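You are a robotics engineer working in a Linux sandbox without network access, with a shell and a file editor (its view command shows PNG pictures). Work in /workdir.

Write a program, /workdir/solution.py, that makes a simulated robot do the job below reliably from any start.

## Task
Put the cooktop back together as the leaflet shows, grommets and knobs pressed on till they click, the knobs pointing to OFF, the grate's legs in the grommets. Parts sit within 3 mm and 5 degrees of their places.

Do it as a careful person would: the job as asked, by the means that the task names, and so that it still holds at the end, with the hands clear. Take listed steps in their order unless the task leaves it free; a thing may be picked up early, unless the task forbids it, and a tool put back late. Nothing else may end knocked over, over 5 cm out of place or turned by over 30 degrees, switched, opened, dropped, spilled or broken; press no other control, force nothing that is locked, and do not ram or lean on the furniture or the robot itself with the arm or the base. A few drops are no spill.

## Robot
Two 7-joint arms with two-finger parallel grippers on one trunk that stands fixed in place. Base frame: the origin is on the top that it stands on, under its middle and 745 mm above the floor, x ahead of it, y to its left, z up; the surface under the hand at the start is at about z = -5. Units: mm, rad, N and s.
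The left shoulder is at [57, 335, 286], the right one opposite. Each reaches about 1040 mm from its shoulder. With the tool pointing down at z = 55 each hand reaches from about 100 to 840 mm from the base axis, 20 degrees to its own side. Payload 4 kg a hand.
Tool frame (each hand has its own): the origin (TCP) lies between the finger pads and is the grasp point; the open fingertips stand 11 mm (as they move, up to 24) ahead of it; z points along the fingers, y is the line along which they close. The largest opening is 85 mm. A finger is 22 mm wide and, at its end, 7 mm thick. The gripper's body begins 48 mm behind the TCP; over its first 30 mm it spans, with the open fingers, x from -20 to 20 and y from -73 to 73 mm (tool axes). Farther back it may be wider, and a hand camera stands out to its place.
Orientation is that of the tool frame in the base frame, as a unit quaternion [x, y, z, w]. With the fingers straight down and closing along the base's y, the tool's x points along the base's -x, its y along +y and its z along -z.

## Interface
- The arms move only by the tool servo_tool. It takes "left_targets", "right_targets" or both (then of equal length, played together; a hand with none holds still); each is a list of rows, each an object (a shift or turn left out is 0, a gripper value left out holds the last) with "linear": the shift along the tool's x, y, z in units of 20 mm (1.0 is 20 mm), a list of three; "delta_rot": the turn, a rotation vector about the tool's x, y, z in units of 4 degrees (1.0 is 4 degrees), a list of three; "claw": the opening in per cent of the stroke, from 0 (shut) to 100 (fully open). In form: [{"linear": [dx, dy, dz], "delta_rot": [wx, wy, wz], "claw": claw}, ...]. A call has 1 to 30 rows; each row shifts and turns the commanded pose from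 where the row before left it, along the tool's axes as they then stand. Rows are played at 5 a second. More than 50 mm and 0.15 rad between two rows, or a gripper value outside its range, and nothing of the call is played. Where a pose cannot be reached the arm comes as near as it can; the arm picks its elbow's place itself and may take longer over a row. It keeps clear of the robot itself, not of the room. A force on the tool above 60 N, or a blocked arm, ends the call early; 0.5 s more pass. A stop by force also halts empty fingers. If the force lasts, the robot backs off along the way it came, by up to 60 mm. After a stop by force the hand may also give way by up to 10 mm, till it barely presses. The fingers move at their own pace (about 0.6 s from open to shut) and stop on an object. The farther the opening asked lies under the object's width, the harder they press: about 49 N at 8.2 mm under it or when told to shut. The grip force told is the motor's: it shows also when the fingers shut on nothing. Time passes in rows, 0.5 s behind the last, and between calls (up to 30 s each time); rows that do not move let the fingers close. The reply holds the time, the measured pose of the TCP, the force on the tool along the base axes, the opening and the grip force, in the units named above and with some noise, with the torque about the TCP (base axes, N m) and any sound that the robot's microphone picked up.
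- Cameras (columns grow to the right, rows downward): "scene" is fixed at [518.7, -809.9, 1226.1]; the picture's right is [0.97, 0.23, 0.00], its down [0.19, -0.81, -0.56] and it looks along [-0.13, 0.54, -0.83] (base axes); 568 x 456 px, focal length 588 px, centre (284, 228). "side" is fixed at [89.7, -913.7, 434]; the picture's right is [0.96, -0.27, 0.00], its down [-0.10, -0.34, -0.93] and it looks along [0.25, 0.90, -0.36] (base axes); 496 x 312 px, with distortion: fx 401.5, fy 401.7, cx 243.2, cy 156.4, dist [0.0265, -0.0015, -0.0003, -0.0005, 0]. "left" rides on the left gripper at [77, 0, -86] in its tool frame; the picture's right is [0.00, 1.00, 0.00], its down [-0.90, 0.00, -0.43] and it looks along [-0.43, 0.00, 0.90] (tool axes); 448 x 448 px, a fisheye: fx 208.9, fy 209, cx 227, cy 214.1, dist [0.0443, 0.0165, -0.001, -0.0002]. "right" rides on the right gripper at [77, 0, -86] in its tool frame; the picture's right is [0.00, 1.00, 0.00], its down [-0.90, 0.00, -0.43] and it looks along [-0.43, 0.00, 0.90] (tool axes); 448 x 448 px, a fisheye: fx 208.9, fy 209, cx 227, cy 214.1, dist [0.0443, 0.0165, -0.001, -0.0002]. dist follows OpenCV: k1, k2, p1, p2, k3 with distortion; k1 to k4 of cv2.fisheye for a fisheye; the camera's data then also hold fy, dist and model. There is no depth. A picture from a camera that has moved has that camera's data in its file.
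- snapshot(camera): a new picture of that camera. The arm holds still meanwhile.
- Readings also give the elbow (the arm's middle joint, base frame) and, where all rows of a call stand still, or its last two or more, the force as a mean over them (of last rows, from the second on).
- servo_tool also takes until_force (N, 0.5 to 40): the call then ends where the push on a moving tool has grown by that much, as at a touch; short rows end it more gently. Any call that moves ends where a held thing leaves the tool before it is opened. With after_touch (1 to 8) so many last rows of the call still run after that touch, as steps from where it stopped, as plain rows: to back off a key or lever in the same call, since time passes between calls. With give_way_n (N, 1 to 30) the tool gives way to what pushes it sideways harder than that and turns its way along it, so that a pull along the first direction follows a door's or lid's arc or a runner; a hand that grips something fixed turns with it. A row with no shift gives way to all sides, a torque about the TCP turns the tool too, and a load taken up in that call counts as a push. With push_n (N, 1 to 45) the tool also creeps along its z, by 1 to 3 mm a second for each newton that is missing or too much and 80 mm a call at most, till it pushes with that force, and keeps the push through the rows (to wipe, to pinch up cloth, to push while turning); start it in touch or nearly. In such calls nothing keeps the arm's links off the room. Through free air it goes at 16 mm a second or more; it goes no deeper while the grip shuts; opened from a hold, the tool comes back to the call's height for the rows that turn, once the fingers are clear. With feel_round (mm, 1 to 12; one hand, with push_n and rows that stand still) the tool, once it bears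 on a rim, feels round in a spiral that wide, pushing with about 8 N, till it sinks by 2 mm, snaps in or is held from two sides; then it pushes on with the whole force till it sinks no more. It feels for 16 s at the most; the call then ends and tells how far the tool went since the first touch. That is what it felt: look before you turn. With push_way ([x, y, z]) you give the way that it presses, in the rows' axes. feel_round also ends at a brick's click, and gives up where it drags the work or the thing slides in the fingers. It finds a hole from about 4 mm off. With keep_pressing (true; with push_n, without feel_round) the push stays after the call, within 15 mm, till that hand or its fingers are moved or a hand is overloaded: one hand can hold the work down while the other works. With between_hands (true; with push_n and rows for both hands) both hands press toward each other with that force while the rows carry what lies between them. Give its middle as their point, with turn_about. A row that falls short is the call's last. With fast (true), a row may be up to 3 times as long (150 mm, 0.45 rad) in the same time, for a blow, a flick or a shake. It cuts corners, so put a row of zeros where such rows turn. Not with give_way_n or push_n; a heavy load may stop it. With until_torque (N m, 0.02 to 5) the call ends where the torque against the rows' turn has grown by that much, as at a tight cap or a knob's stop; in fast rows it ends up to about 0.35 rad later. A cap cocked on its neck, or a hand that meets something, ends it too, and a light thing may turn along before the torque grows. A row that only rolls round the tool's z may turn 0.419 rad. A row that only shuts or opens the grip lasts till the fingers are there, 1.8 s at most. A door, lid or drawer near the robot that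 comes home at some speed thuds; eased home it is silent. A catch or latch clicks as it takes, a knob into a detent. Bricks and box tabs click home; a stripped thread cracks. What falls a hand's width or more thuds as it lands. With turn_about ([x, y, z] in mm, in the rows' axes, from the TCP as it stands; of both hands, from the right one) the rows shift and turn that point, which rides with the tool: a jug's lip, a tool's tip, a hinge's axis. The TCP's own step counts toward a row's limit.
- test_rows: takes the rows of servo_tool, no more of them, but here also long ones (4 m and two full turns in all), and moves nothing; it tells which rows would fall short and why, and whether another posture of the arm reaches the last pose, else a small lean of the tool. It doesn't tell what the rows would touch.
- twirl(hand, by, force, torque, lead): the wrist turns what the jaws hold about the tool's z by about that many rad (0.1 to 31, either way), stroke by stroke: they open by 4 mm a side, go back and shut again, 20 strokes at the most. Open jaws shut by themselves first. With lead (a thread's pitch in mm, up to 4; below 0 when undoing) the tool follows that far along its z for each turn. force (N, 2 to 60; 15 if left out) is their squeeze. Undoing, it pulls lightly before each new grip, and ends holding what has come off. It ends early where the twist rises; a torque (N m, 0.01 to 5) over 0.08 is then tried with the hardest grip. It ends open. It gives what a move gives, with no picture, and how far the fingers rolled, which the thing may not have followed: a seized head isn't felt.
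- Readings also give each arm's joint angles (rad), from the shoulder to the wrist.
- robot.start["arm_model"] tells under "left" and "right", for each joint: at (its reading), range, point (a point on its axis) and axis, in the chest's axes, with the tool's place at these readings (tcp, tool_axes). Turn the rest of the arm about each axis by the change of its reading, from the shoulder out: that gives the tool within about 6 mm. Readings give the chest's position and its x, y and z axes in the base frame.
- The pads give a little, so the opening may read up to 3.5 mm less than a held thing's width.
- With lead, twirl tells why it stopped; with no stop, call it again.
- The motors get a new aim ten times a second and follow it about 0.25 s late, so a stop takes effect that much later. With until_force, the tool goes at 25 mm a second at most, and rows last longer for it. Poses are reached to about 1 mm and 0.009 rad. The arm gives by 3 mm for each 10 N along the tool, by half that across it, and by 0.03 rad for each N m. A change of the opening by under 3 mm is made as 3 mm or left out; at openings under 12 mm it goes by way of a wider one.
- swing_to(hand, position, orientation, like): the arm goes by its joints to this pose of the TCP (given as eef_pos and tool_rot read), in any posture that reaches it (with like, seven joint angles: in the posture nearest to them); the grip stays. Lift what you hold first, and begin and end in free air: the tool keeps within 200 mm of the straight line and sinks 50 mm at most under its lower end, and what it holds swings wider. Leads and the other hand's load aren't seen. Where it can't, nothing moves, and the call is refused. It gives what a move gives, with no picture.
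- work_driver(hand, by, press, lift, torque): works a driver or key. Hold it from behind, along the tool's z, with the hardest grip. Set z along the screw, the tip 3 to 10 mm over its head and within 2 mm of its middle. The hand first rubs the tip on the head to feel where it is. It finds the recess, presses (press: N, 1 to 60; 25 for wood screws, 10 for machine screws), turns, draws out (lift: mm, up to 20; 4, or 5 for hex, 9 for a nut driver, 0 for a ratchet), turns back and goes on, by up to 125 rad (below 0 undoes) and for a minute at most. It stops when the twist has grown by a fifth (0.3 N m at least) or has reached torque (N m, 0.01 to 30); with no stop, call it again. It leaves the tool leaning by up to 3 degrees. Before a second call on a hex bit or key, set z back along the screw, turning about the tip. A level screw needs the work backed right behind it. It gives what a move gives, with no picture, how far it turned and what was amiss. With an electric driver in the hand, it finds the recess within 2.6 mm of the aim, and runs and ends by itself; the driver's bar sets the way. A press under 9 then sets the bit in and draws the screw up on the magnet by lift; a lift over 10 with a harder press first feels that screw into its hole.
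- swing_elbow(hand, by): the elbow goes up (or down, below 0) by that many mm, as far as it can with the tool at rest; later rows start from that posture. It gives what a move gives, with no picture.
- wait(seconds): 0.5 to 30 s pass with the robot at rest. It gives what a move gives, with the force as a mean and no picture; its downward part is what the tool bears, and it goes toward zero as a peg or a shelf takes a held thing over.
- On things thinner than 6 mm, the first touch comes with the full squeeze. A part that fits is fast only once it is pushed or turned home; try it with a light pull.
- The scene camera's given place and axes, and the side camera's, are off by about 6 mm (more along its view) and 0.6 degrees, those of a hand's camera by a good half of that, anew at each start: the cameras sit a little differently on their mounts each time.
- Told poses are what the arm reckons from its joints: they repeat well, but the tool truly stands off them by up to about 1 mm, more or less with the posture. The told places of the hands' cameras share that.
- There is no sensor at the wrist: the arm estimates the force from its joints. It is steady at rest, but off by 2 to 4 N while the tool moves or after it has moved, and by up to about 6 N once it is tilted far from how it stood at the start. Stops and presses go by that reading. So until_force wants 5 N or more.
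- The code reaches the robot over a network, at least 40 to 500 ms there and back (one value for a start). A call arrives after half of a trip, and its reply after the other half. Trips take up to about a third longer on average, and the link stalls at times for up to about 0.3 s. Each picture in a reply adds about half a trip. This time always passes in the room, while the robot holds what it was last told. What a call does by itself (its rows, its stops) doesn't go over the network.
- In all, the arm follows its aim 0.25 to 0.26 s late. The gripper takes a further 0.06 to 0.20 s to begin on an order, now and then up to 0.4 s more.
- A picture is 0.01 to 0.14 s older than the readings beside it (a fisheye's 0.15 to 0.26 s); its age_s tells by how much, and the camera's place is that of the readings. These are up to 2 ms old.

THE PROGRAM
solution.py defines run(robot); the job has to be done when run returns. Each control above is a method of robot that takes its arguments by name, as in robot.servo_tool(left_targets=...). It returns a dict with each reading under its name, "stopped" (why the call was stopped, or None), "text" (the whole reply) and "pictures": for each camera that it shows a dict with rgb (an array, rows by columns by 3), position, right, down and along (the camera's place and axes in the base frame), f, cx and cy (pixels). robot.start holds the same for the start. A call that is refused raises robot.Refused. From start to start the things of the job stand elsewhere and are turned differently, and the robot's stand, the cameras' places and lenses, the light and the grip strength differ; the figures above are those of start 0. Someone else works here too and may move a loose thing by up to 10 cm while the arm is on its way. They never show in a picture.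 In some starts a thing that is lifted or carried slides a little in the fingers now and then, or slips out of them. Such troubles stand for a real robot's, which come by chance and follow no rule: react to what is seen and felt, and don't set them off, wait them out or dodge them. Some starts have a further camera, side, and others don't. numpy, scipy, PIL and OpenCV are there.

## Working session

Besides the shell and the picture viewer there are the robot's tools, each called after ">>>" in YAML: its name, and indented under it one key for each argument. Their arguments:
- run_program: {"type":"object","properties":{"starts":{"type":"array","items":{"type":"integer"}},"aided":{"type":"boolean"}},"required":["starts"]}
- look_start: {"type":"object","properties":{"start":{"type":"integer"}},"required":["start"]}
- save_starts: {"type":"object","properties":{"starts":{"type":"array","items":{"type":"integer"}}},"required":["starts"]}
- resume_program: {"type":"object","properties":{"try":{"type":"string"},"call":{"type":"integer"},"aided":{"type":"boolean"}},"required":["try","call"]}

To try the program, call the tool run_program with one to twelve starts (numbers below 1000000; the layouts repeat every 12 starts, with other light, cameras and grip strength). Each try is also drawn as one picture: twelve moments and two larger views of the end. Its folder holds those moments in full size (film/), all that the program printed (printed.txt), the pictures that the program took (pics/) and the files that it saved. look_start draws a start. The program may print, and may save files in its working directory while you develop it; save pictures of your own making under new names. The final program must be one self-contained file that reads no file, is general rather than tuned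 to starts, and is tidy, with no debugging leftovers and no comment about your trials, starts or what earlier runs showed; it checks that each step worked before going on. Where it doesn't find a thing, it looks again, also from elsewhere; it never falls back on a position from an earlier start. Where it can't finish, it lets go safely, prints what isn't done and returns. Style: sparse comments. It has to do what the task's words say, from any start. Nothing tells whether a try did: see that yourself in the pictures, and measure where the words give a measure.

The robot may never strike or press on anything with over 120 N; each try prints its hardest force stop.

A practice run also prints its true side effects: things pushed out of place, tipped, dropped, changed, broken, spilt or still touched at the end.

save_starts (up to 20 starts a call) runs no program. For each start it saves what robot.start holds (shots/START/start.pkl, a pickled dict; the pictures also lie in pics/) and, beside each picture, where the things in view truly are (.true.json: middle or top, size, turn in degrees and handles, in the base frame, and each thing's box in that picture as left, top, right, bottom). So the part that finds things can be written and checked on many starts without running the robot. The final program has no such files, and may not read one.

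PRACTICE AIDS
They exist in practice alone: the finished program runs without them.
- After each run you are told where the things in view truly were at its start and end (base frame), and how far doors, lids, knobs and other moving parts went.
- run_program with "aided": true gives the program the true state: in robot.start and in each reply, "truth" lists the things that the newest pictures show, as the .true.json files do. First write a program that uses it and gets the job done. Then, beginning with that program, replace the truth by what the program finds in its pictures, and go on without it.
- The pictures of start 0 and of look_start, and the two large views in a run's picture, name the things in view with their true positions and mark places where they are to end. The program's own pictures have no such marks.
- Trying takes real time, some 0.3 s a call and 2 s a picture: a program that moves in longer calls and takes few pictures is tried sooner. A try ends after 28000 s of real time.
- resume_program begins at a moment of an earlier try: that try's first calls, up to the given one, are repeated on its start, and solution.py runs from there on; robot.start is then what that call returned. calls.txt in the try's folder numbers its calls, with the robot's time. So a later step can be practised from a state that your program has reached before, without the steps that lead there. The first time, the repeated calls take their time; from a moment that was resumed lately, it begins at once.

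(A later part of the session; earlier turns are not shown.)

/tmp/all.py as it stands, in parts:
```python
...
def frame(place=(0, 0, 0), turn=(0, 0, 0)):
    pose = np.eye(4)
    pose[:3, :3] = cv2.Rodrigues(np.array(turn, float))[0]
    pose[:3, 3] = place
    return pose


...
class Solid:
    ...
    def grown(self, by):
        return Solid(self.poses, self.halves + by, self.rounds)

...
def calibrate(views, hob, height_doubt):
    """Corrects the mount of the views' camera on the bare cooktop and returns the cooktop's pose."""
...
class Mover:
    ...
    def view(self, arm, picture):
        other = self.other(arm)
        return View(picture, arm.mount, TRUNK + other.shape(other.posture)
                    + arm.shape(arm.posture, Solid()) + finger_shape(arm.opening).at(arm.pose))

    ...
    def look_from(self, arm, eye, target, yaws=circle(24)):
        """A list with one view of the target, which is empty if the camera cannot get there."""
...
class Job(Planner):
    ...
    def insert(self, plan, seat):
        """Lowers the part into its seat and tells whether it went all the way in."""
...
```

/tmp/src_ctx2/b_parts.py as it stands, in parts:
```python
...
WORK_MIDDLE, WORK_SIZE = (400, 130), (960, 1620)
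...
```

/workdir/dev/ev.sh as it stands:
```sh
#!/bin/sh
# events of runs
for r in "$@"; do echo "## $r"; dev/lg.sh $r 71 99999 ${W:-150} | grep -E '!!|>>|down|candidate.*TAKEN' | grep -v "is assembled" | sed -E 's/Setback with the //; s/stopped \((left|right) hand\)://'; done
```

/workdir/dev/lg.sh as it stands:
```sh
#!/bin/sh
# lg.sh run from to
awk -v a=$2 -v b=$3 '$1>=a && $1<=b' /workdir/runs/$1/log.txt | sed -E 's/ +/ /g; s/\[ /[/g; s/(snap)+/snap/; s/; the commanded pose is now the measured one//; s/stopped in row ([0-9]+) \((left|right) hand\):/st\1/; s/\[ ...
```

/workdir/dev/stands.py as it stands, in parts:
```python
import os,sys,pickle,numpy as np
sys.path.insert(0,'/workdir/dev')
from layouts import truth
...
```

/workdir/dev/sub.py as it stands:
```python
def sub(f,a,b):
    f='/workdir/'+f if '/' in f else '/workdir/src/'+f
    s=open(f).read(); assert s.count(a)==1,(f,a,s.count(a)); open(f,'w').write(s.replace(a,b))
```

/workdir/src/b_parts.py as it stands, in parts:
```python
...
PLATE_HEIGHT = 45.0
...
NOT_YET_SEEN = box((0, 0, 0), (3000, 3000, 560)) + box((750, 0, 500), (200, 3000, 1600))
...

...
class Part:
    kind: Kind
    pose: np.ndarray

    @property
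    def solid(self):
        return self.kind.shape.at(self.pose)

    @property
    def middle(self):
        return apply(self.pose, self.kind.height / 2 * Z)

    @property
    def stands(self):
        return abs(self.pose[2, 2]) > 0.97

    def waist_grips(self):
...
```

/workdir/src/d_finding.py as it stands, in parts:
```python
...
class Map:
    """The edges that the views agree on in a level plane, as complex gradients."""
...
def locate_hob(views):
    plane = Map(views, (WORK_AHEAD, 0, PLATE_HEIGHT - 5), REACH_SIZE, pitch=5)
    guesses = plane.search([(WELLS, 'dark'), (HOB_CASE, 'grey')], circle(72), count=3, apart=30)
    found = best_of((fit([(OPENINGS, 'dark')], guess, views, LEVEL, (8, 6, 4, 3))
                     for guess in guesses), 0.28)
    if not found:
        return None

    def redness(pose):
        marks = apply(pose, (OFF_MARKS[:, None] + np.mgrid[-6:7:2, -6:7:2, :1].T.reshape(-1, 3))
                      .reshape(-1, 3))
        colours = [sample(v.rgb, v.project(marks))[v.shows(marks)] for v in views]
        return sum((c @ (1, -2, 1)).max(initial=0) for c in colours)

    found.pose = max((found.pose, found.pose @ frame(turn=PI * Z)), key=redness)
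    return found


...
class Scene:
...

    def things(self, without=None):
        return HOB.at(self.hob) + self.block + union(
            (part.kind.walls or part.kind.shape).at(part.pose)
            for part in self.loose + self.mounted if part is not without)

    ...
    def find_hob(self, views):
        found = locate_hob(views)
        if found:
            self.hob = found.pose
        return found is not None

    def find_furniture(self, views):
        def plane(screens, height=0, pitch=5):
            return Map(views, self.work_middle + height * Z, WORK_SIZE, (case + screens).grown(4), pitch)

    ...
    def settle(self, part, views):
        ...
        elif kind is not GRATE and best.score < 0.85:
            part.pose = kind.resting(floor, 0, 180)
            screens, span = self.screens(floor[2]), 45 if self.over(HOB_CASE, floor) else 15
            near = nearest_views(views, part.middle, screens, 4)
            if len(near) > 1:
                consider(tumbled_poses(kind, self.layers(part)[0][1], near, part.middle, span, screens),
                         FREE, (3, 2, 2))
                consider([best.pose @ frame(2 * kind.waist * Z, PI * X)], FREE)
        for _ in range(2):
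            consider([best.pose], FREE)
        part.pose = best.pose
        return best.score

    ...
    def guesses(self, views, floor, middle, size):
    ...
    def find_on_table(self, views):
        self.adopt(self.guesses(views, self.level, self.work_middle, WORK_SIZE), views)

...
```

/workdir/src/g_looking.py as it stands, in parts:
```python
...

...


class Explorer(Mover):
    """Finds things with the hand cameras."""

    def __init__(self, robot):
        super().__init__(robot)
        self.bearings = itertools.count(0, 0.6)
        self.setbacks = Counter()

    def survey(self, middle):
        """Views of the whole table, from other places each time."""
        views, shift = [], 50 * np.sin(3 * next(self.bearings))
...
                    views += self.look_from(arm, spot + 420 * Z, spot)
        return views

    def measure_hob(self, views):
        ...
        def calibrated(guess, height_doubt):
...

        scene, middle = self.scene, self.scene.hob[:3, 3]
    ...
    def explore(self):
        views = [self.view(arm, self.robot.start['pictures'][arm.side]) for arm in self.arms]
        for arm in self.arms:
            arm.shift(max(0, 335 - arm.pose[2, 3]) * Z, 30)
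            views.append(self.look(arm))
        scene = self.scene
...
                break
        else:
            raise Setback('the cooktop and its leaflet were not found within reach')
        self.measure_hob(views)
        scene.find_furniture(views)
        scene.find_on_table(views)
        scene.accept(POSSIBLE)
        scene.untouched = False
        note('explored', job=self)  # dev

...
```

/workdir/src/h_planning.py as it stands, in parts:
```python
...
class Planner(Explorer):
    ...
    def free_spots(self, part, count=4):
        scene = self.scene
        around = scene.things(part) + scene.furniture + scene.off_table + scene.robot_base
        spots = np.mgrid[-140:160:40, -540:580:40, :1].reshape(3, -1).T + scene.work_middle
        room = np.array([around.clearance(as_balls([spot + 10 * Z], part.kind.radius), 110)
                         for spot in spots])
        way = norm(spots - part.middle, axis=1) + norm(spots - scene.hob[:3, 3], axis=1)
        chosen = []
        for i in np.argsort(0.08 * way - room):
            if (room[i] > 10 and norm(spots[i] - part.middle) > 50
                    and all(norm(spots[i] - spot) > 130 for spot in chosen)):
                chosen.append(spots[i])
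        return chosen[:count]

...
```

```bash
cd /workdir && grep -n "WORK_MIDDLE" src/*.py | wc -l && cat > /tmp/e2.py <<'EOF'
import sys; sys.path.insert(0,'/workdir/dev')
from sub import sub
sub('b_parts.py','WORK_MIDDLE, WORK_SIZE = (400, 130), (960, 1620)','WORK_AHEAD, WORK_SIZE, REACH_SIZE = 400, (960, 1620), (960, 2100)')
sub('d_finding.py','Map(views, (*WORK_MIDDLE, PLATE_HEIGHT - 5), WORK_SIZE, pitch=5)','Map(views, (WORK_AHEAD, 0, PLATE_HEIGHT - 5), REACH_SIZE, pitch=5)')
sub('d_finding.py','''Map(views, (*WORK_MIDDLE, self.level + height), WORK_SIZE,
                       (case + screens).grown(4), pitch)''','''Map(views, self.work_middle + height * Z, WORK_SIZE, (case + screens).grown(4), pitch)''')
sub('d_finding.py','self.guesses(views, self.level, WORK_MIDDLE, WORK_SIZE)','self.guesses(views, self.level, self.work_middle, WORK_SIZE)')
sub('d_finding.py','''    def things(self, without=None):''','''    @property
    def work_middle(self):
        return np.array([WORK_AHEAD, self.hob[1, 3] + 40, self.level])

    def things(self, without=None):''')
sub('g_looking.py','''        spots = [(450, 160), (450, 390), (450, 620), (190, 620), (190, 390), (190, 130)]
        for arm, (x, aside) in itertools.product(sorted(self.arms[::-1], key=self.rests), spots):
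            if aside < 500 or arm.sign > 0:
                spot = np.array([x + shift, middle + arm.sign * aside + shift, 0])
                views += self.look_from(arm, spot + 420 * Z, spot)
        return views
''','''        for arm in sorted(self.arms[::-1], key=self.rests):
            for x, y in SURVEY_ROUND[::arm.sign]:
                spot = np.array([x + shift, middle + y + shift, 0])
                if arm.sign * (spot[1] - np.clip(middle, -100, 100)) > 0:
                    views += self.look_from(arm, spot + 420 * Z, spot)
        return views
''')
sub('g_looking.py','''class Explorer(Mover):''','''SURVEY_ROUND = ([(450, y) for y in (-390, -160, 160, 390, 620)]
                + [(190, y) for y in (620, 390, 130, -130, -390)])


class Explorer(Mover):''')
sub('g_looking.py','''            first, second = (calibrate([view for view in near if view.mount is arm.mount],
                                       guess, height_doubt) for arm in self.arms)
            return frame((second[:3, 3] - first[:3, 3]) / 2) @ first
''','''            groups = [[view for view in near if view.mount is arm.mount] for arm in self.arms]
            poses = [calibrate(group, guess, height_doubt) for group in groups if len(group) > 1] or [guess]
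            return frame((poses[-1][:3, 3] - poses[0][:3, 3]) / 2) @ poses[0]
''')
sub('g_looking.py','''            views += self.survey(scene.hob[1, 3] if scene.find_hob(views) else WORK_MIDDLE[1])
            if scene.find_hob(views) and scene.find_furniture(views):
''','''            middle = scene.hob[1, 3] if scene.find_hob(views) else 0
            views += self.survey(middle)
            if scene.find_hob(views) and abs(scene.hob[1, 3] - middle) < 150 and scene.find_furniture(views):
''')
sub('g_looking.py','''        for _ in range(2):
            middle''','''        for _ in range(3):
            middle''')
sub('h_planning.py','np.mgrid[260:560:40, -460:700:40, :1].reshape(3, -1).T + scene.level * Z','np.mgrid[-140:160:40, -540:580:40, :1].reshape(3, -1).T + scene.work_middle')
EOF
python /tmp/e2.py && ./build.sh && cat dev/plan_test.py
```

```text
5
1852 solution.py
from off import *
import off
cal=pickle.load(open('/tmp/cal.pkl','rb'))
def make(n):
    start=pickle.load(open(f'/workdir/shots/{n}/start.pkl','rb'))
    job=Job(Fake(start));_,hob,tb,leaf=cal[n];T=layouts.truth(n)
    sc=job.scene=Scene(TRUNK+union(a.column() for a in job.arms));sc.hob=hob;sc.untouched=False;z=sc.level
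    t=[t for t in T if t['name']=='leaflet'][0];leaf=frame((*t['centre'][:2],z),(t['yaw']+90)*DEG*Z)@frame(-95*X)
    sc.leaflet=LEAFLET.at(leaf);sc.furniture=sc.leaflet.grown(4)+WALL_AND_COUNTER.at(tb);sc.off_table=OFF_TABLE.at(tb)
    t=[t for t in T if t['name']=='grommet block'][0];sc.block=BLOCK.at(frame((*t['centre'][:2],z),(t['yaw']+90)*DEG*Z))
    z0=[t for t in T if t['name']=='cooktop'][0]['foot_top_z'][0]
    for t in T:
        if t['name'] in NAMES: k=NAMES[t['name']];sc.loose.append(Part(k,k.resting((*t['centre'][:2],z+t['foot_top_z'][0]-z0),t['yaw']*DEG,t['tilt'])))
    for a in job.arms:
        a.posture=a.rest;a.pose=a.chain(a.rest)[2]
        def swing(q,a=a): a.posture=q;a.pose=a.aim=a.chain(q)[2];job.zs.append(round(a.pose[2,3]));return True
        a.swing=swing
    job.zs=[]
    return job
yl=lambda P:'%.0f/%.0f'%(np.arctan2(-P[0,1],P[1,1])/DEG,np.arcsin(P[2,0])/DEG)
def step(job,kind,place,show=2):
    sc=job.scene;t0=time.time();out=[];ok=False
    goals=[sc.hob@frame(place,y*Z) for y in circle(kind.turns)];worst=0
    for it in range(5):
        parts=sc.loose_parts(kind)
        d=job.best_transfer(parts,kind.grips,goals);q=d or job.making_room(parts)
        if not q: out.append(f'NO PLAN {parts[0].middle.round()}');break
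        a=q.arm;p=q.part;worst=max(worst,q.cost)
        out.append(f"{'' if p.kind is kind else p.kind.name}{p.middle[:2].round()} t{tilt_of(p.pose)/DEG:.0f} {a.side[0]} {yl(p.pose@q.grip.pose)}>{yl(q.goal@q.grip.pose)} c{q.cost:.1f}{'' if q.way is Z else ' SLANT'}")
        try:
            a.opening=q.opening;job.go(a,q.backed_off(HIGH_LOOK));sc.loose.remove(p);a.opening=q.grip.width
            a.swing(a.solve(q.backed_off(60),a.posture)[0][0]);q.held=inv(q.grip.pose)
            job.go(a,raised(q.goal@q.grip.pose,kind.entry+HOVER),q.load())
        except Setback as e:
            out.append(str(e))
            if p not in sc.loose: sc.loose.append(p)
            continue
        if q is d: ok=True;break
        t=round(tilt_of(q.goal)/DEG);p.pose=q.goal
        if t in(70,60): p.pose=p.kind.resting(np.r_[p.middle[:2],sc.level],np.arctan2(q.goal[0,2],-q.goal[1,2]),{70:0,60:36}[t])
        sc.loose.append(p)
    if not ok or worst>show or (len(out)>1 and show<9): print('  ','ok' if ok else 'FAIL',kind.name,' | '.join(out),'%.1fs'%(time.time()-t0),flush=True)
    if not ok and parts[0] in sc.loose: sc.loose.remove(parts[0])
    sc.mounted.append(Part(kind,goals[0]));return ok,time.time()-t0,len(out)
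def rnd(seed):
    rng=np.random.default_rng(seed);job=make((list(range(11))+[23])[seed%12]);sc=job.scene
    i=rng.choice([3,3,3,6,7,8,9,12]);kind,place=STEPS[i]
    for k,pl in STEPS[:i]: sc.loose.remove(sc.loose_parts(k)[rng.integers(len(sc.loose_parts(k)))]);sc.mounted.append(Part(k,sc.hob@frame(pl)))
    p=sc.loose_parts(kind)[0];tilt=rng.choice([t for t in kind.tilts if t not in(0,60,70)]);m=p.middle
    around=sc.things(p)+sc.furniture+sc.off_table+TRUNK+union(a.column() for a in job.arms)
    while 1:
        p.pose=kind.resting(np.r_[m[:2]+rng.uniform(-70,70,2),sc.level],rng.uniform(0,7),tilt)
        if around.clearance(as_balls([p.middle],kind.radius))>1: break
    return (kind.name.split()[-1],tilt,*step(job,kind,place,99))
if __name__=='__main__':
    if sys.argv[1:2]==['r']:
        from multiprocessing import Pool
        R=Pool(2).map(rnd,range(int(sys.argv[2])),1)
        for k in sorted({r[:2] for r in R}):
            v=np.array([r[2:] for r in R if r[:2]==k],float);print(k,len(v),v.mean(0),v.max(0))
    else:
      for n in [int(a) for a in sys.argv[1:]] or list(range(11))+[23]:
        job=make(n);print(n)
        for kind,place in STEPS: step(job,kind,place,3)
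```

>>> run_program:
  starts: [99,2019,101,96]
  aided: true

```text
start 99: the program ran to its end; ended at 1198 s after 671 calls; force stops 0; side effects: none; picture: runs/033_start99/film.png
truly, at the start (base frame, mm): cooktop middle [352.0, -381.0, 29.0], turned -96.0 degrees; drip ring middle [169.0, -783.0, 10.0], turned 121.0 degrees; large burner crown middle [158.0, -524.0, 13.0], turned -16.0 degrees; large burner cap middle [462.0, -679.0, 7.0], turned -36.0 degrees; drip ring middle [507.0, -826.0, 10.0], turned 138.0 degrees; small burner crown middle [624.0, -638.0, 13.0], turned 31.0 degrees; small burner cap middle [360.0, -639.0, 7.0], turned -10.0 degrees; pan grate middle [259.0, 33.0, 22.0], turned 167.0 degrees; gas knob middle [178.0, -403.0, 13.0], turned -5.0 degrees; gas knob middle [492.0, -56.0, 13.0], turned -168.0 degrees; grate grommet middle [169.0, -159.0, 9.0], turned 34.0 degrees; grate grommet middle [151.0, -202.0, 9.0], turned 24.0 degrees; grate grommet middle [609.0, -48.0, 9.0], turned 87.0 degrees; grate grommet middle [550.0, -67.0, 9.0], turned -175.0 degrees; grommet block middle [435.0, -135.0, 6.0], turned -89.0 degrees; leaflet middle [619.0, -377.0, 132.0], turned -91.0 degrees
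truly, at the end (base frame, mm): cooktop middle [352.0, -381.0, 29.0], turned -96.0 degrees; drip ring middle [387.0, -300.0, 46.0], turned -151.0 degrees; large burner crown middle [387.0, -300.0, 57.0], turned 22.0 degrees; large burner cap middle [387.0, -300.0, 71.0], turned 18.0 degrees; drip ring middle [369.0, -469.0, 46.0], turned -172.0 degrees; small burner crown middle [368.0, -469.0, 57.0], turned -95.0 degrees; small burner cap middle [367.0, -469.0, 71.0], turned 20.0 degrees; pan grate middle [377.0, -384.0, 69.0], turned 84.0 degrees; gas knob middle [255.0, -456.0, 59.0], turned -97.0 degrees; gas knob middle [274.0, -287.0, 59.0], turned -97.0 degrees; grate grommet middle [322.0, -222.0, 47.0], turned -43.0 degrees; grate grommet middle [288.0, -530.0, 47.0], turned -76.0 degrees; grate grommet middle [432.0, -546.0, 47.0], turned 24.0 degrees; grate grommet middle [466.0, -238.0, 47.0], turned -179.0 degrees
ALL SEATED
2 setbacks; The cooktop is assembled. cpu 123 real 1279

start 2019: the program ran to its end; ended at 1396 s after 788 calls; force stops 0; side effects: none; picture: runs/033_start2019/film.png
truly, at the start (base frame, mm): cooktop middle [352.0, -381.0, 28.0], turned -96.0 degrees; drip ring middle [169.0, -783.0, 9.0], turned 121.0 degrees; large burner crown middle [158.0, -524.0, 12.0], turned -16.0 degrees; large burner cap middle [462.0, -679.0, 6.0], turned -36.0 degrees; drip ring middle [507.0, -826.0, 9.0], turned 138.0 degrees; small burner crown middle [624.0, -638.0, 12.0], turned 31.0 degrees; small burner cap middle [360.0, -639.0, 6.0], turned -10.0 degrees; pan grate middle [259.0, 33.0, 22.0], turned 167.0 degrees; gas knob middle [178.0, -403.0, 13.0], turned -5.0 degrees; gas knob middle [492.0, -56.0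, 13.0], turned -168.0 degrees; grate grommet middle [169.0, -159.0, 8.0], turned 34.0 degrees; grate grommet middle [151.0, -202.0, 8.0], turned 24.0 degrees; grate grommet middle [609.0, -48.0, 8.0], turned 87.0 degrees; grate grommet middle [550.0, -67.0, 8.0], turned -175.0 degrees; grommet block middle [435.0, -135.0, 6.0], turned -89.0 degrees; leaflet middle [619.0, -377.0, 132.0], turned -91.0 degrees
truly, at the end (base frame, mm): cooktop middle [352.0, -381.0, 28.0], turned -96.0 degrees; drip ring middle [387.0, -299.0, 45.0], turned -155.0 degrees; large burner crown middle [386.0, -299.0, 56.0], turned 22.0 degrees; large burner cap middle [386.0, -299.0, 70.0], turned 5.0 degrees; drip ring middle [367.0, -469.0, 45.0], turned -169.0 degrees; small burner crown middle [368.0, -468.0, 56.0], turned -89.0 degrees; small burner cap middle [367.0, -468.0, 70.0], turned -1.0 degrees; pan grate middle [377.0, -384.0, 69.0], turned 84.0 degrees; gas knob middle [255.0, -456.0, 59.0], turned -96.0 degrees; gas knob middle [274.0, -287.0, 59.0], turned -96.0 degrees; grate grommet middle [322.0, -222.0, 46.0], turned -17.0 degrees; grate grommet middle [288.0, -530.0, 46.0], turned -74.0 degrees; grate grommet middle [432.0, -546.0, 46.0], turned 21.0 degrees; grate grommet middle [466.0, -238.0, 46.0], turned 164.0 degrees
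ALL SEATED
5 setbacks; The cooktop is assembled. cpu 163 real 1462

start 101: the program ran to its end; ended at 1240 s after 638 calls; force stops 0; side effects: none; picture: runs/033_start101/film.png
truly, at the start (base frame, mm): cooktop middle [311.0, 10.0, 25.0], turned -94.0 degrees; drip ring middle [203.0, -406.0, 6.0], turned -105.0 degrees; large burner crown middle [106.0, -122.0, 9.0], turned 72.0 degrees; large burner cap middle [184.0, -280.0, 3.0], turned 114.0 degrees; drip ring middle [397.0, -292.0, 6.0], turned 95.0 degrees; small burner crown middle [391.0, -414.0, 9.0], turned 92.0 degrees; small burner cap middle [528.0, -304.0, 3.0], turned -1.0 degrees; pan grate middle [385.0, 476.0, 18.0], turned -35.0 degrees; gas knob middle [86.0, 26.0, 9.0], turned 35.0 degrees; gas knob middle [166.0, 210.0, 9.0], turned -95.0 degrees; grate grommet middle [474.0, 226.0, 5.0], turned 180.0 degrees; grate grommet middle [99.0, 174.0, 5.0], turned 22.0 degrees; grate grommet middle [285.0, 281.0, 5.0], turned 21.0 degrees; grate grommet middle [470.0, 93.0, 5.0], turned -95.0 degrees; grommet block middle [335.0, 259.0, 2.0], turned -70.0 degrees; leaflet middle [598.0, -44.0, 128.0], turned -92.0 degrees
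truly, at the end (base frame, mm): cooktop middle [311.0, 10.0, 25.0], turned -94.0 degrees; drip ring middle [330.0, -76.0, 42.0], turned 13.0 degrees; large burner crown middle [341.0, 94.0, 53.0], turned 143.0 degrees; large burner cap middle [340.0, 94.0, 67.0], turned -131.0 degrees; drip ring middle [342.0, 93.0, 42.0], turned 150.0 degrees; small burner crown middle [330.0, -76.0, 53.0], turned 149.0 degrees; small burner cap middle [331.0, -76.0, 67.0], turned 10.0 degrees; pan grate middle [335.0, 9.0, 65.0], turned -94.0 degrees; gas knob middle [217.0, -69.0, 55.0], turned -94.0 degrees; gas knob middle [228.0, 100.0, 55.0], turned -94.0 degrees; grate grommet middle [418.0, 158.0, 43.0], turned 154.0 degrees; grate grommet middle [273.0, 168.0, 43.0], turned 76.0 degrees; grate grommet middle [253.0, -142.0, 43.0], turned -104.0 degrees; grate grommet middle [398.0, -151.0, 43.0], turned -62.0 degrees
ALL SEATED
3 setbacks; The cooktop is assembled. cpu 80 real 1207

start 96: the program ran to its end; ended at 955 s after 522 calls; force stops 0; side effects: none; picture: runs/033_start96/film.png
truly, at the start (base frame, mm): cooktop middle [307.0, 27.0, 20.0], turned -86.0 degrees; drip ring middle [237.0, -352.0, 1.0], turned 156.0 degrees; large burner crown middle [67.0, -76.0, 4.0], turned -172.0 degrees; large burner cap middle [381.0, -230.0, -2.0], turned -146.0 degrees; drip ring middle [406.0, -376.0, 1.0], turned -52.0 degrees; small burner crown middle [122.0, -221.0, 4.0], turned -73.0 degrees; small burner cap middle [624.0, -294.0, -2.0], turned 116.0 degrees; pan grate middle [379.0, 490.0, 14.0], turned -78.0 degrees; gas knob middle [223.0, 297.0, 5.0], turned 19.0 degrees; gas knob middle [133.0, 247.0, 5.0], turned 17.0 degrees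; grate grommet middle [139.0, 135.0, 0.0], turned 159.0 degrees; grate grommet middle [136.0, 347.0, 0.0], turned 87.0 degrees; grate grommet middle [443.0, 232.0, 0.0], turned -64.0 degrees; grate grommet middle [541.0, 250.0, 0.0], turned 63.0 degrees; leaflet middle [609.0, -22.0, 124.0], turned -87.0 degrees; grommet block middle [397.0, 271.0, -2.0], turned -86.0 degrees
truly, at the end (base frame, mm): cooktop middle [307.0, 27.0, 20.0], turned -86.0 degrees; drip ring middle [338.0, -56.0, 37.0], turned 161.0 degrees; large burner crown middle [327.0, 114.0, 48.0], turned -67.0 degrees; large burner cap middle [328.0, 114.0, 62.0], turned -127.0 degrees; drip ring middle [328.0, 114.0, 37.0], turned 10.0 degrees; small burner crown middle [337.0, -56.0, 48.0], turned -99.0 degrees; small burner cap middle [337.0, -55.0, 62.0], turned -31.0 degrees; pan grate middle [333.0, 29.0, 61.0], turned -87.0 degrees; gas knob middle [214.0, 107.0, 51.0], turned -86.0 degrees; gas knob middle [225.0, -63.0, 51.0], turned -87.0 degrees; grate grommet middle [250.0, 179.0, 38.0], turned -166.0 degrees; grate grommet middle [269.0, -130.0, 38.0], turned -92.0 degrees; grate grommet middle [414.0, -121.0, 38.0], turned -94.0 degrees; grate grommet middle [395.0, 188.0, 38.0], turned 52.0 degrees
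ALL SEATED
3 setbacks; The cooktop is assembled. cpu 67 real 943
```

```bash
cd /workdir; dev/ev.sh 033_start99 033_start2019 033_start101 033_start96; grep -h explored runs/033_start{99,2019}/log.txt | cut -c1-220; dev/lg.sh 033_start2019 0 9999 | grep =====
```

```text
## 033_start99
 433 743 down w 11.9 g 36.3 F[-0.5 1.3 3.2] snap true[-0.3 0. 0.4] tilt 0/0 yaw -0.0
 447 759 candidate knob [260.1 -3.7 13.6] tilt 0 0.95 TAKEN
 464 791 >> swing_to None  the held thing left the tool
 479 808 candidate knob [210.9 21.7 13.3] tilt 128 0.81 TAKEN
 479 808 !! knob: the right arm stopped on its way:  the held thing left the tool.
 497 855 down w 33.8 g 36.4 F[0.1 0.2 4.5] snap true[-0.4 -0.3 -0.1] tilt 30/30 yaw 1.5
 512 882 candidate knob [420.4 193.7 13.6] tilt 0 0.95 TAKEN
 528 909 down w 34.9 g 37.0 F[-0.6 0.1 3. ] snap true[-0.6 0.1 1.1] tilt 0/0 yaw 0.8
 542 927 candidate knob [340. 196.5 13.6] tilt 0 0.92 TAKEN
 580 1047 down w 11.9 g 36.5 F[-1.1 1.6 2.2] stopped in row 17 (right hand) true[-1.4 -0.2 8.7] tilt 0/0 yaw -0.1
 594 1066 candidate knob [339.6 195.1 13.6] tilt 0 0.96 TAKEN
 607 1090 !! knob: it did not go into its seat.
 624 1119 down w 33.8 g 37.1 F[0.2 0.7 3. ] true[-0.1 -0.1 0.4] tilt 0/0 yaw 0.9
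 638 1138 candidate knob [499.7 36.7 13.6] tilt 0 0.96 TAKEN
## 033_start2019
 301 528 >> swing_to None  the held thing left the tool
 316 551 candidate small crown [511.4 -683.8 12.6] tilt 180 0.69 TAKEN
 316 551 !! small crown: the right arm stopped on its way:  the held thing left the tool.
 331 584 !! Setting the small crown down on the spot: the right arm refused a swing: it found no way there; nothing moved
 332 591 down w 40.0 g 41.8 F[0. -0.1 5.2] true[-1.5 -0.3 2. ] tilt 180/180
 347 611 candidate small crown [512.1 -684. 12.6] tilt 180 0.65 TAKEN
 366 659 down w 40.0 g 42.1 F[1.3 -1.6 4.8] true[-1.4 -0.2 1.4] tilt 89/90
 394 708 candidate small crown [336.6 -808.4 19.9] tilt 90 0.70 TAKEN
 415 751 !! small crown: it did not lie as expected.
 434 789 down w 39.6 g 41.6 F[1.2 -0.9 2.3] stopped in row 17 (right hand) true[0.8 -0.1 -0.9] tilt 2/0
 448 808 candidate small crown [269.9 -755.5 13.8] tilt 44 0.65 TAKEN
 464 843 down w 40.0 g 41.5 F[0.5 -0.5 1.2] stopped in row 19 (right hand) true[0.6 -0.2 0.6] tilt 4/0
 478 861 candidate small crown [259.3 -640.9 12.6] tilt 0 0.84 TAKEN
 539 989 down w 56.9 g 40.4 F[0.4 0.4 1.6] stopped in row 16 (right hand) true[0. 0.1 7.7] tilt 1/0
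 553 1008 candidate large cap [462.7 -678. 6.6] tilt 0 0.95 TAKEN
 566 1028 !! large cap: it did not go into its seat.
 648 1156 candidate grate [327.8 99.1 22.2] tilt 0 0.74 TAKEN
 648 1156 !! grate: it did not lie as expected.
 732 1308 >> servo_tool None st8 the held thing left the tool
 732 1308 down w 0.0 g 32.4 F[1.6 0.5 -1.1] snap st8 true[17.9 -3.6 16.9] tilt 0/0 yaw 3.1
 746 1325 candidate knob [433.1 39.4 13.2] tilt 0 0.95 TAKEN
## 033_start101
 74 153 candidate grommet [473.2 227.1 5.1] tilt 0 0.95 TAKEN
 74 153 candidate grommet [469.8 93.4 5.1] tilt 0 0.94 TAKEN
 74 153 candidate large cap [184.1 -279.5 3.1] tilt 0 0.94 TAKEN
 74 153 candidate knob [85.8 26.4 9.6] tilt 0 0.93 TAKEN
 74 153 candidate drip ring [396. -291.5 6.1] tilt 0 0.92 TAKEN
 74 153 candidate grommet [98. 175.3 5.1] tilt 0 0.92 TAKEN
 74 153 candidate drip ring [202.6 -405.6 6.1] tilt 0 0.92 TAKEN
 74 153 candidate grate [384.1 476.6 18.6] tilt 0 0.91 TAKEN
 74 153 candidate knob [165.3 210.7 9.6] tilt 0 0.91 TAKEN
 74 153 candidate small cap [526.8 -303.2 3.1] tilt 0 0.89 TAKEN
 74 153 candidate small crown [389.5 -413.9 9.1] tilt 0 0.87 TAKEN
 74 153 candidate grommet [283.5 282.6 5.1] tilt 0 0.82 TAKEN
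 74 153 candidate large crown [106. -121.2 9.1] tilt 0 0.79 TAKEN
 84 202 >> servo_tool None st4 the held thing left the tool
 177 388 down w 13.2 g 13.3 F[-0.6 -0.2 0.1] true[-1. 0.2 -0.7] tilt 63/0
 191 409 candidate grommet [287.8 281.7 4.9] tilt 56 0.92 TAKEN
 203 430 !! grommet: it did not go into its seat.
 252 545 down w 12.7 g 12.1 F[-0.5 1.2 0.7] st19 true[0.1 -0.3 2.6] tilt 56/56
 267 568 candidate grommet [283.3 280.2 4.1] tilt 53 0.87 TAKEN
 279 587 !! grommet: the fingers did not close on it.
 290 610 >> servo_tool None st4 the held thing left the tool
 336 699 candidate drip ring [432.3 -340.9 6.1] tilt 0 0.93 TAKEN
 337 702 !! drip ring: a drip ring was no longer in its place.
 588 1146 down w 34.8 g 41.4 F[2.2 -0.6 3.1] snap true[-0.4 -0.2 0.7] tilt 0/0 yaw 0.1
 605 1175 candidate knob [259.7 389.3 9.6] tilt 0 0.96 TAKEN
## 033_start96
 72 136 candidate grommet [541.9 250.4 0.5] tilt 0 0.96 TAKEN
 72 136 candidate drip ring [407. -376.1 1.5] tilt 0 0.93 TAKEN
 72 136 candidate grommet [139.2 135.2 0.5] tilt 0 0.93 TAKEN
 72 136 candidate small cap [624.9 -294.7 -1.5] tilt 0 0.93 TAKEN
 72 136 candidate knob [134. 247.1 5. ] tilt 0 0.93 TAKEN
 72 136 candidate knob [223.4 297.1 5. ] tilt 0 0.90 TAKEN
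 72 136 candidate drip ring [238.3 -351.7 1.5] tilt 0 0.90 TAKEN
 72 136 candidate large cap [382.4 -229.8 -1.5] tilt 0 0.89 TAKEN
 72 136 candidate grate [379.6 490.2 14. ] tilt 0 0.88 TAKEN
 72 136 candidate grommet [444. 232.2 0.5] tilt 0 0.88 TAKEN
 72 136 candidate small crown [123.1 -221. 4.5] tilt 0 0.86 TAKEN
 72 136 candidate large crown [69.3 -74.7 4.5] tilt 0 0.83 TAKEN
 72 136 candidate grommet [137.1 346.6 0.5] tilt 0 0.82 TAKEN
 176 341 !! grommet: the right arm refused a swing: it found no way there; nothing moved.
 179 345 !! grommet: the right arm refused a swing: it found no way there; nothing moved.
 232 445 >> servo_tool None st5 the held thing left the tool
 254 485 candidate drip ring [237. -350.3 1.5] tilt 0 0.91 TAKEN
 254 485 !! drip ring: it slipped out of the fingers.
  65   119 explored [ 0.1 -1.7  1.5  1.3 -4.2  1.7 -1.8 -0.7] [-0.8  2.1 -6.5  0.1 -0.6 -0.1 -0.4 -0.2] [ 351.9 -380.8    0.1] []
  66   122 explored [ 1.3  1.3  5.8 -0.6 -1.6  0.2 -1.3 -0.4] [-0.4  2.6  4.5  0.1 -0.9 -0.5  0.   0. ] [ 351.2 -381.2   -0.4] []
 66 122 ===== grommet [549.7 -67.6 8.6] right yaw -45 lean -0 -> yaw -66 lean 0 open 34 cost 0.5 
 97 202 ===== grommet [608.2 -49. 8.6] right yaw -45 lean 0 -> yaw -111 lean 0 open 34 cost 0.5 
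 128 253 ===== grommet [168.1 -158.3 8.6] right yaw 0 lean 15 -> yaw -51 lean 15 open 34 cost 1.2 
 158 302 ===== grommet [150.6 -201.3 8.6] right yaw 0 lean 30 -> yaw -96 lean 30 open 34 cost 1.9 
 196 365 ===== drip ring [168.9 -783.6 9.6] right yaw -105 lean -0 -> yaw -21 lean 0 open 18.5 cost 0.5 
 225 407 ===== drip ring [506.7 -826.7 9.6] right yaw -105 lean -0 -> yaw -51 lean 0 open 18.5 cost 0.6 
 254 450 ===== large crown [157.1 -523.8 12.6] right yaw -105 lean 15 -> yaw -66 lean 15 open 70 cost 1.0 
 285 494 ===== small crown [624.2 -638.2 12.6] right yaw 75 lean -15 -> yaw -51 lean -15 open 56 cost 2.1 
 316 551 ===== small crown [511.4 -683.8 12.6] right yaw 15 lean -30 -> yaw 61 lean 60 open 56 cost 2.4 
 347 611 ===== small crown [512.1 -684. 12.6] right yaw 15 lean -30 -> yaw 119 lean 60 open 56 cost 2.8 
 394 708 ===== small crown [336.6 -808.4 19.9] right yaw 120 lean -15 -> yaw -164 lean 75 open 56 cost 1.4 
 415 751 ===== small crown [336.5 -808.1 18.6] right yaw 118 lean -15 -> yaw -164 lean 77 open 56 cost 2.2 
 448 808 ===== small crown [269.9 -755.5 13.8] right yaw -145 lean -0 -> yaw -120 lean 44 open 56 cost 0.6 
 478 861 ===== small crown [259.3 -640.9 12.6] right yaw -75 lean 0 -> yaw -36 lean 0 open 56 cost 0.9 
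 502 901 ===== large cap [461.5 -679.3 6.6] right yaw -45 lean -0 -> yaw -21 lean 0 open 74 cost 1.1 
 566 1028 ===== large cap [462.7 -678. 6.6] right yaw -150 lean -0 -> yaw -111 lean 0 open 74 cost 1.8 
 590 1064 ===== small cap [359. -639.2 6.6] right yaw -165 lean -0 -> yaw -156 lean 0 open 60 cost 1.5 
 615 1100 ===== grate [257.8 33.2 22.1] right yaw -103 lean -0 -> yaw 174 lean -0 open 22 cost 1.6 
 648 1156 ===== grate [327.8 99.1 22.2] right yaw 166 lean -0 -> yaw 84 lean -0 open 22 cost 1.6 
 676 1209 ===== knob [491. -56.1 13.1] left yaw 100 lean 0 -> yaw 174 lean -0 open 28 cost 1.7 
 711 1268 ===== knob [177.3 -402.9 13.1] left yaw -95 lean -15 -> yaw 180 lean -15 open 28 cost 2.7 
 746 1325 ===== knob [433.1 39.4 13.2] right yaw -177 lean -15 -> yaw 174 lean -15 open 28 cost 2.6 
```

```bash
cd /workdir && dev/lg.sh 033_start101 75 310 190 | grep -v candidate
```

```text
 78 189 confirm fit 0.94/1.00 [0.2 -0.7 0. ]  true[0.6 -0.4 -0.1] tilt 0/0
 81 195 confirm fit 0.97/1.00 [-0.1 -0.5 0. ]  true[0.7 0.1 -0.1] tilt 0/0
 84 202 >> servo_tool None st4 the held thing left the tool
 84 202 gripped w 12.7 g 15.9 F[-1.7 -0.7 -0.1] st4 true[0. 0.6 0.2] tilt 0/0
 88 207 held w 13.2 g 9.9 F[-0.9 -0.8 -2. ] true[0.4 0.8 -0.1] tilt 0/0
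 91 210 held w 13.2 g 10.9 F[-1.3 -0.4 -0.8] true[-0.1 0.5 0.5] tilt 0/0
 91 210 hob 0.97/0.26 [-0.59, -0.84, 0.02] 0.13
 93 216 touch w 16.5 g 31.8 F[-1.3 0.2 0.4] st13 h 1.4 true[-0.2 0.6 0.5] tilt 0/0
 98 223 mounted fit 0.95/1.00 [-0.8 -1.2 -0. ] [-0. -0. 1.] true[0.2 -0.9 0.9] tilt 0/0
 102 233 pressed w 0.0 g 31.8 F[-7.4 2.3 25.6] h 1.2 true[0.2 -0.9 0.9] tilt 0/0
 103 236 pressed w 0.0 g 31.6 F[-11.3 4.2 44.4] snap h 1.2 true[0.2 -0.9 -0.1] tilt 0/0
 104 238 ===== grommet [469.8 93.4 5.1] left yaw -150 lean -0 -> yaw -124 lean 0 open 34 cost 0.9 
 109 246 confirm fit 0.88/1.00 [-0.5 -0. 0. ]  true[0.7 -0.3 -0.1] tilt 0/0
 112 252 confirm fit 0.82/1.00 [-0. -0.3 0. ]  true[0.7 -0. -0.1] tilt 0/0
 116 260 gripped w 12.4 g 18.5 F[-0.4 -0.1 0.8] snap true[0.4 0.6 0.2] tilt 0/0
 120 265 held w 13.2 g 11.5 F[-1.4 -0.4 -2. ] snap true[-0.2 0.2 1. ] tilt 0/0
 123 271 held w 13.2 g 12.4 F[-1.3 0.4 -0.7] true[0.6 0.1 1. ] tilt 0/0
 123 271 hob 0.98/0.44 [-0.12, -0.36, -0.01] 0.20
 127 279 touch w 17.6 g 41.7 F[-0.8 -0.8 2.7] st13 h 1.5 true[0.4 0.2 0.6] tilt 0/0
 132 285 mounted fit 0.95/1.00 [-0.2 -1.4 -0. ] [-0. 0. 1.1] true[0.6 -0.5 0.9] tilt 0/0
 136 296 pressed w 0.0 g 31.6 F[-5.5 6.5 25. ] snap h 0.7 true[0.6 -0.5 -0.1] tilt 0/0
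 137 298 ===== grommet [283.5 282.6 5.1] left yaw -75 lean 15 -> yaw -79 lean 15 open 34 cost 1.4 
 142 306 confirm fit 0.70/1.00 [0.2 0.3 0. ]  true[1.3 -1.9 -0.1] tilt 94/0
 145 312 confirm fit 0.60/1.00 [-0.2 0.4 0. ]  true[1.5 -2.3 -0.1] tilt 94/0
 148 319 gripped w 13.2 g 12.1 F[-0.8 0.3 -1. ] snap true[-2. 0.5 0.3] tilt 93/0
 152 324 held w 13.2 g 11.9 F[-0.7 0.5 -1.2] snap true[-2.7 0.5 -0. ] tilt 93/0
 155 328 held w 13.2 g 12.1 F[-1. 1. -0.4] true[-2.5 0.2 0. ] tilt 93/0
 155 328 hob 0.89/0.16 [0.47, -0.81, 0.03] -0.02
 162 338 touch w 13.5 g 12.6 F[-0.4 -0.8 1. ] st8 h 7.0 true[-2.6 0.4 0.4] tilt 90/0
 163 346 felt w 13.2 g 13.1 F[-0.9 -0.6 -0.6] st6 h 5.9 true[-2.2 0.6 0.4] tilt 81/1
 166 350 held w 13.2 g 13.2 F[-0.4 -0.2 -1.7] true[-2. -0. 0.2] tilt 81/0
 166 350 hob 0.88/0.16 [0.47, -0.99, 0.03] 0.08
 171 358 touch w 13.2 g 13.0 F[-1.8 -1.5 -0.3] st9 h 5.6 true[-1.9 0.5 0.2] tilt 80/0
 172 376 felt w 13.5 g 14.0 F[0.7 1.5 6.4] h 5.9 true[-1.5 0.5 -0.4] tilt 63/1
 173 378 recover w 13.2 g 13.0 F[-1.6 -0.1 -0.7] place=[273.8 161.1 94.2]
 177 388 down w 13.2 g 13.3 F[-0.6 -0.2 0.1] true[-1. 0.2 -0.7] tilt 63/0
 203 430 hob 0.97/1.00 [-0.1, 0.04, 0.06] 0.06
 203 430 !! Setback with the grommet: it did not go into its seat.
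 203 430 ===== grommet [98. 175.3 5.1] right yaw -150 lean -0 -> yaw -94 lean 0 open 34 cost 1.6 
 211 449 confirm fit 0.94/1.00 [0.1 -0.7 0. ]  true[0.9 -0.6 -0.1] tilt 0/0
 214 455 confirm fit 0.92/1.00 [0.2 -0.3 0. ]  true[0.7 -0.3 -0.1] tilt 0/0
 217 461 gripped w 13.5 g 10.9 F[-0.6 0.6 2.7] true[-0.3 0.5 0.6] tilt 0/0
 221 466 held w 13.5 g 12.3 F[0.7 -1.5 0.2] true[-0.3 0.1 0.8] tilt 0/0
 224 473 held w 13.5 g 12.3 F[0.7 0.3 0.9] true[-0.7 0.5 0.7] tilt 0/0
 224 473 hob 0.89/0.28 [0.38, -0.39, 0.03] 0.00
 226 479 touch w 17.6 g 41.6 F[0. -1.8 1.3] stopped in row 12 (right hand) h 1.6 true[-0.3 -0.1 0.8] tilt 0/0
 231 486 mounted fit 0.97/1.00 [0.2 -0.6 -0. ] [-0. -0. 0.6] true[0.1 -0.4 0.9] tilt 0/0
 235 497 pressed w 0.0 g 31.8 F[-3. -7.4 23.5] snap h 0.8 true[0.1 -0.4 -0.1] tilt 0/0
 236 498 ===== grommet [287.8 281.7 4.9] left yaw 88 lean 56 -> yaw -154 lean 0 open 34 cost 2.7 
 243 524 confirm fit 0.99/1.00 [-0.2 0.6 0. ] [0. -0. -1.] true[0.4 -1.3 -0.9] tilt 56/56
 246 529 confirm fit 0.97/1.00 [0.1 0.2 0. ] [0. -0. -0.2] true[0.3 -1.5 -0.9] tilt 56/56
 249 536 gripped w 10.5 g 37.4 F[-0.4 1.6 -0.5] true[0.1 -0.8 2.4] tilt 56/56
 249 536 recover w 10.5 g 37.4 F[-0.4 1.6 -0.5] place=[288.4 302.5 18.5]
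 252 545 down w 12.7 g 12.1 F[-0.5 1.2 0.7] st19 true[0.1 -0.3 2.6] tilt 56/56
 279 587 hob 0.96/1.00 [0.15, -0.02, -0.02] 0.01
 279 587 !! Setback with the grommet: the fingers did not close on it.
 279 587 ===== grommet [283.3 280.2 4.1] left yaw 108 lean 52 -> yaw -34 lean 0 open 34 cost 2.8 
 284 598 confirm fit 0.98/1.00 [-0.7 0.2 0. ] [-0. -0. -0.7] true[1.4 -0.4 -0.1] tilt 56/53
 287 603 confirm fit 0.96/1.00 [0.3 0.4 0. ] [-0. -0. 1.4] true[1.1 -0.8 -0.1] tilt 56/53
 290 610 >> servo_tool None st4 the held thing left the tool
 290 610 gripped w 13.5 g 12.0 F[-0.8 0.2 0.1] st4 true[1.1 -0.3 1.8] tilt 56/53
 294 615 held w 12.7 g 10.8 F[-0.8 0.8 -2. ] true[2. -0.5 1.2] tilt 56/53
 300 630 held w 12.7 g 10.8 F[-1.3 1. -1.3] true[1.4 -0.6 1.1] tilt 3/0
 300 630 hob 0.96/0.37 [0.34, -0.34, 0.07] 0.02
 302 635 touch w 16.5 g 30.6 F[-0.2 -0.2 0.3] st8 h 7.6 true[1.3 -0.3 0.8] tilt 3/0
 303 639 felt w 16.5 g 29.4 F[-0.5 -0.4 1.6] st6 h 2.5 true[1.2 -0.4 1.7] tilt 2/1
 308 645 mounted fit 0.98/1.00 [0.6 -1.4 -0. ] [-0. -0. 0.6] true[0. -1. 0.9] tilt 0/0
```

```bash
cd /workdir && dev/lg.sh 033_start99 542 581 190 | grep -v candidate; dev/lg.sh 033_start2019 502 540 190 | grep -v candidate;  dev/lg.sh 033_start2019 711 733 190 | grep -v candidate
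```

```text
 542 927 ===== knob [340. 196.5 13.6] right yaw 46 lean 15 -> yaw -6 lean 15 open 28 cost 2.9 
 546 938 confirm fit 0.95/1.00 [0.3 -0.2 -0. ] [-0. 0. 0.1] true[-0.3 -0.3 -0.6] tilt 0/0 yaw 0.2
 549 943 confirm fit 0.91/0.95  [-0. 0. 0.3] true[-0.3 -0.3 -0.6] tilt 0/0 yaw -0.1
 553 948 gripped w 11.9 g 36.3 F[1.1 0.7 2.8] snap true[0.3 -0.7 1.2] tilt 0/0 yaw -0.2
 557 953 held w 11.9 g 36.7 F[0.5 1.3 -0.1] snap true[0.1 0. 3.8] tilt 0/0 yaw -0.2
 563 982 held w 11.9 g 36.3 F[-0.3 1.6 -0.2] true[-0.6 0.3 3.7] tilt 0/0 yaw 0.1
 563 982 hob 0.69/0.11 [0.74, -0.09, 0.03] 0.06
 565 987 touch w 11.9 g 36.5 F[0.1 -0.1 2.7] stopped in row 10 (right hand) h 8.3 true[-1.3 -0.2 6.7] tilt 2/0 yaw 0.1
 566 1004 felt w 11.9 g 37.1 F[-0.5 3.8 7.6] h 7.7 true[-0.8 -0.6 6.3] tilt 1/2 yaw -0.2
 569 1007 held w 11.9 g 36.7 F[-0.2 1.6 0.3] true[-1.3 -0.6 6.2] tilt 1/0 yaw -0.2
 569 1007 hob 0.70/0.10 [0.74, 0.02, 0.02] 0.08
 572 1012 touch w 11.9 g 37.3 F[0. 0.8 1.7] st9 h 7.9 true[-1.6 -0. 6.2] tilt 1/0 yaw -0.1
 573 1019 felt w 11.9 g 37.2 F[0.2 0.1 2. ] st6 h 7.9 true[-0.5 -0.7 6.5] tilt 1/1 yaw 0.5
 574 1021 recover w 11.9 g 36.3 F[0.7 1.4 -0.2] place=[260.8 -455.9 123. ]
 580 1047 down w 11.9 g 36.5 F[-1.1 1.6 2.2] stopped in row 17 (right hand) true[-1.4 -0.2 8.7] tilt 0/0 yaw -0.1
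 502 901 mounted fit 0.90/1.00 [1.2 -0.3 -0. ] [0. 0. 0.3] true[1.3 -0.6 -0.6] tilt 0/0
 502 901 ===== large cap [461.5 -679.3 6.6] right yaw -45 lean -0 -> yaw -21 lean 0 open 74 cost 1.1 
 506 906 confirm fit 0.97/1.00 [0.4 -0.2 -0. ]  true[0.1 0.5 -0.6] tilt 0/0
 509 911 confirm fit 0.95/1.00 [0.2 -0.1 -0. ]  true[-0.1 0.6 -0.6] tilt 0/0
 512 916 gripped w 57.1 g 41.4 F[0.1 -0.6 1.8] true[0.4 0.2 0.7] tilt 0/0
 516 921 held w 57.1 g 41.2 F[1. 0. -1.7] true[0.2 -0.6 0.5] tilt 0/0
 520 927 held w 56.9 g 42.3 F[1. -2.1 -1.1] true[0.5 -0.2 5.2] tilt 0/0
 520 927 hob 0.77/0.19 [0.75, 0.21, 0.04] 0.06
 522 931 touch w 56.9 g 41.5 F[-0.3 0.5 1.2] st9 h 5.1 true[0.1 0. 5.7] tilt 0/0
 523 948 felt w 56.9 g 41.9 F[1.9 -2. 6.5] h 5.2 true[0.7 -0. 5.8] tilt 1/1
 526 951 held w 56.9 g 41.7 F[-0.4 0.1 -3.1] true[0.6 0.3 5.7] tilt 0/1
 526 951 hob 0.76/0.18 [0.6, 0.29, 0.04] 0.03
 533 959 touch w 56.9 g 41.7 F[0.5 -0.4 1.2] st5 h 5.1 true[0.1 0.3 5.7] tilt 0/0
 534 976 felt w 56.9 g 42.0 F[1.2 -2.6 7.3] h 5.0 true[-0.2 -0.4 5.5] tilt 1/1
 535 978 recover w 56.9 g 42.0 F[0.6 -0.3 -2.4] place=[384.4 -297.6 112.3]
 539 989 down w 56.9 g 40.4 F[0.4 0.4 1.6] stopped in row 16 (right hand) true[0. 0.1 7.7] tilt 1/0
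 711 1268 mounted fit 0.74/0.97 [-0.9 -1. -0. ]  true[0.3 -0.1 -0.2] tilt 0/0 yaw 0.3
 711 1268 ===== knob [177.3 -402.9 13.1] left yaw -95 lean -15 -> yaw 180 lean -15 open 28 cost 2.7 
 715 1277 confirm fit 0.97/1.00 [0.1 0.2 -0. ] [-0. 0. 0.1] true[0.6 -0.3 -0.1] tilt 0/0 yaw -0.5
 718 1282 confirm fit 0.94/1.00 [0.4 -0. -0. ] [0. 0. -0.5] true[0.2 -0.3 -0.1] tilt 0/0 yaw 0.1
 723 1288 gripped w 12.0 g 41.7 F[-0.1 0.8 0. ] snap true[-0.2 0.1 0.4] tilt 0/0 yaw -0.1
 727 1293 held w 12.0 g 41.8 F[0.1 1.2 -1. ] snap true[0.5 0.5 1.1] tilt 0/0 yaw -0.1
 732 1308 >> servo_tool None st8 the held thing left the tool
 732 1308 down w 0.0 g 32.4 F[1.6 0.5 -1.1] snap st8 true[17.9 -3.6 16.9] tilt 0/0 yaw 3.1
```

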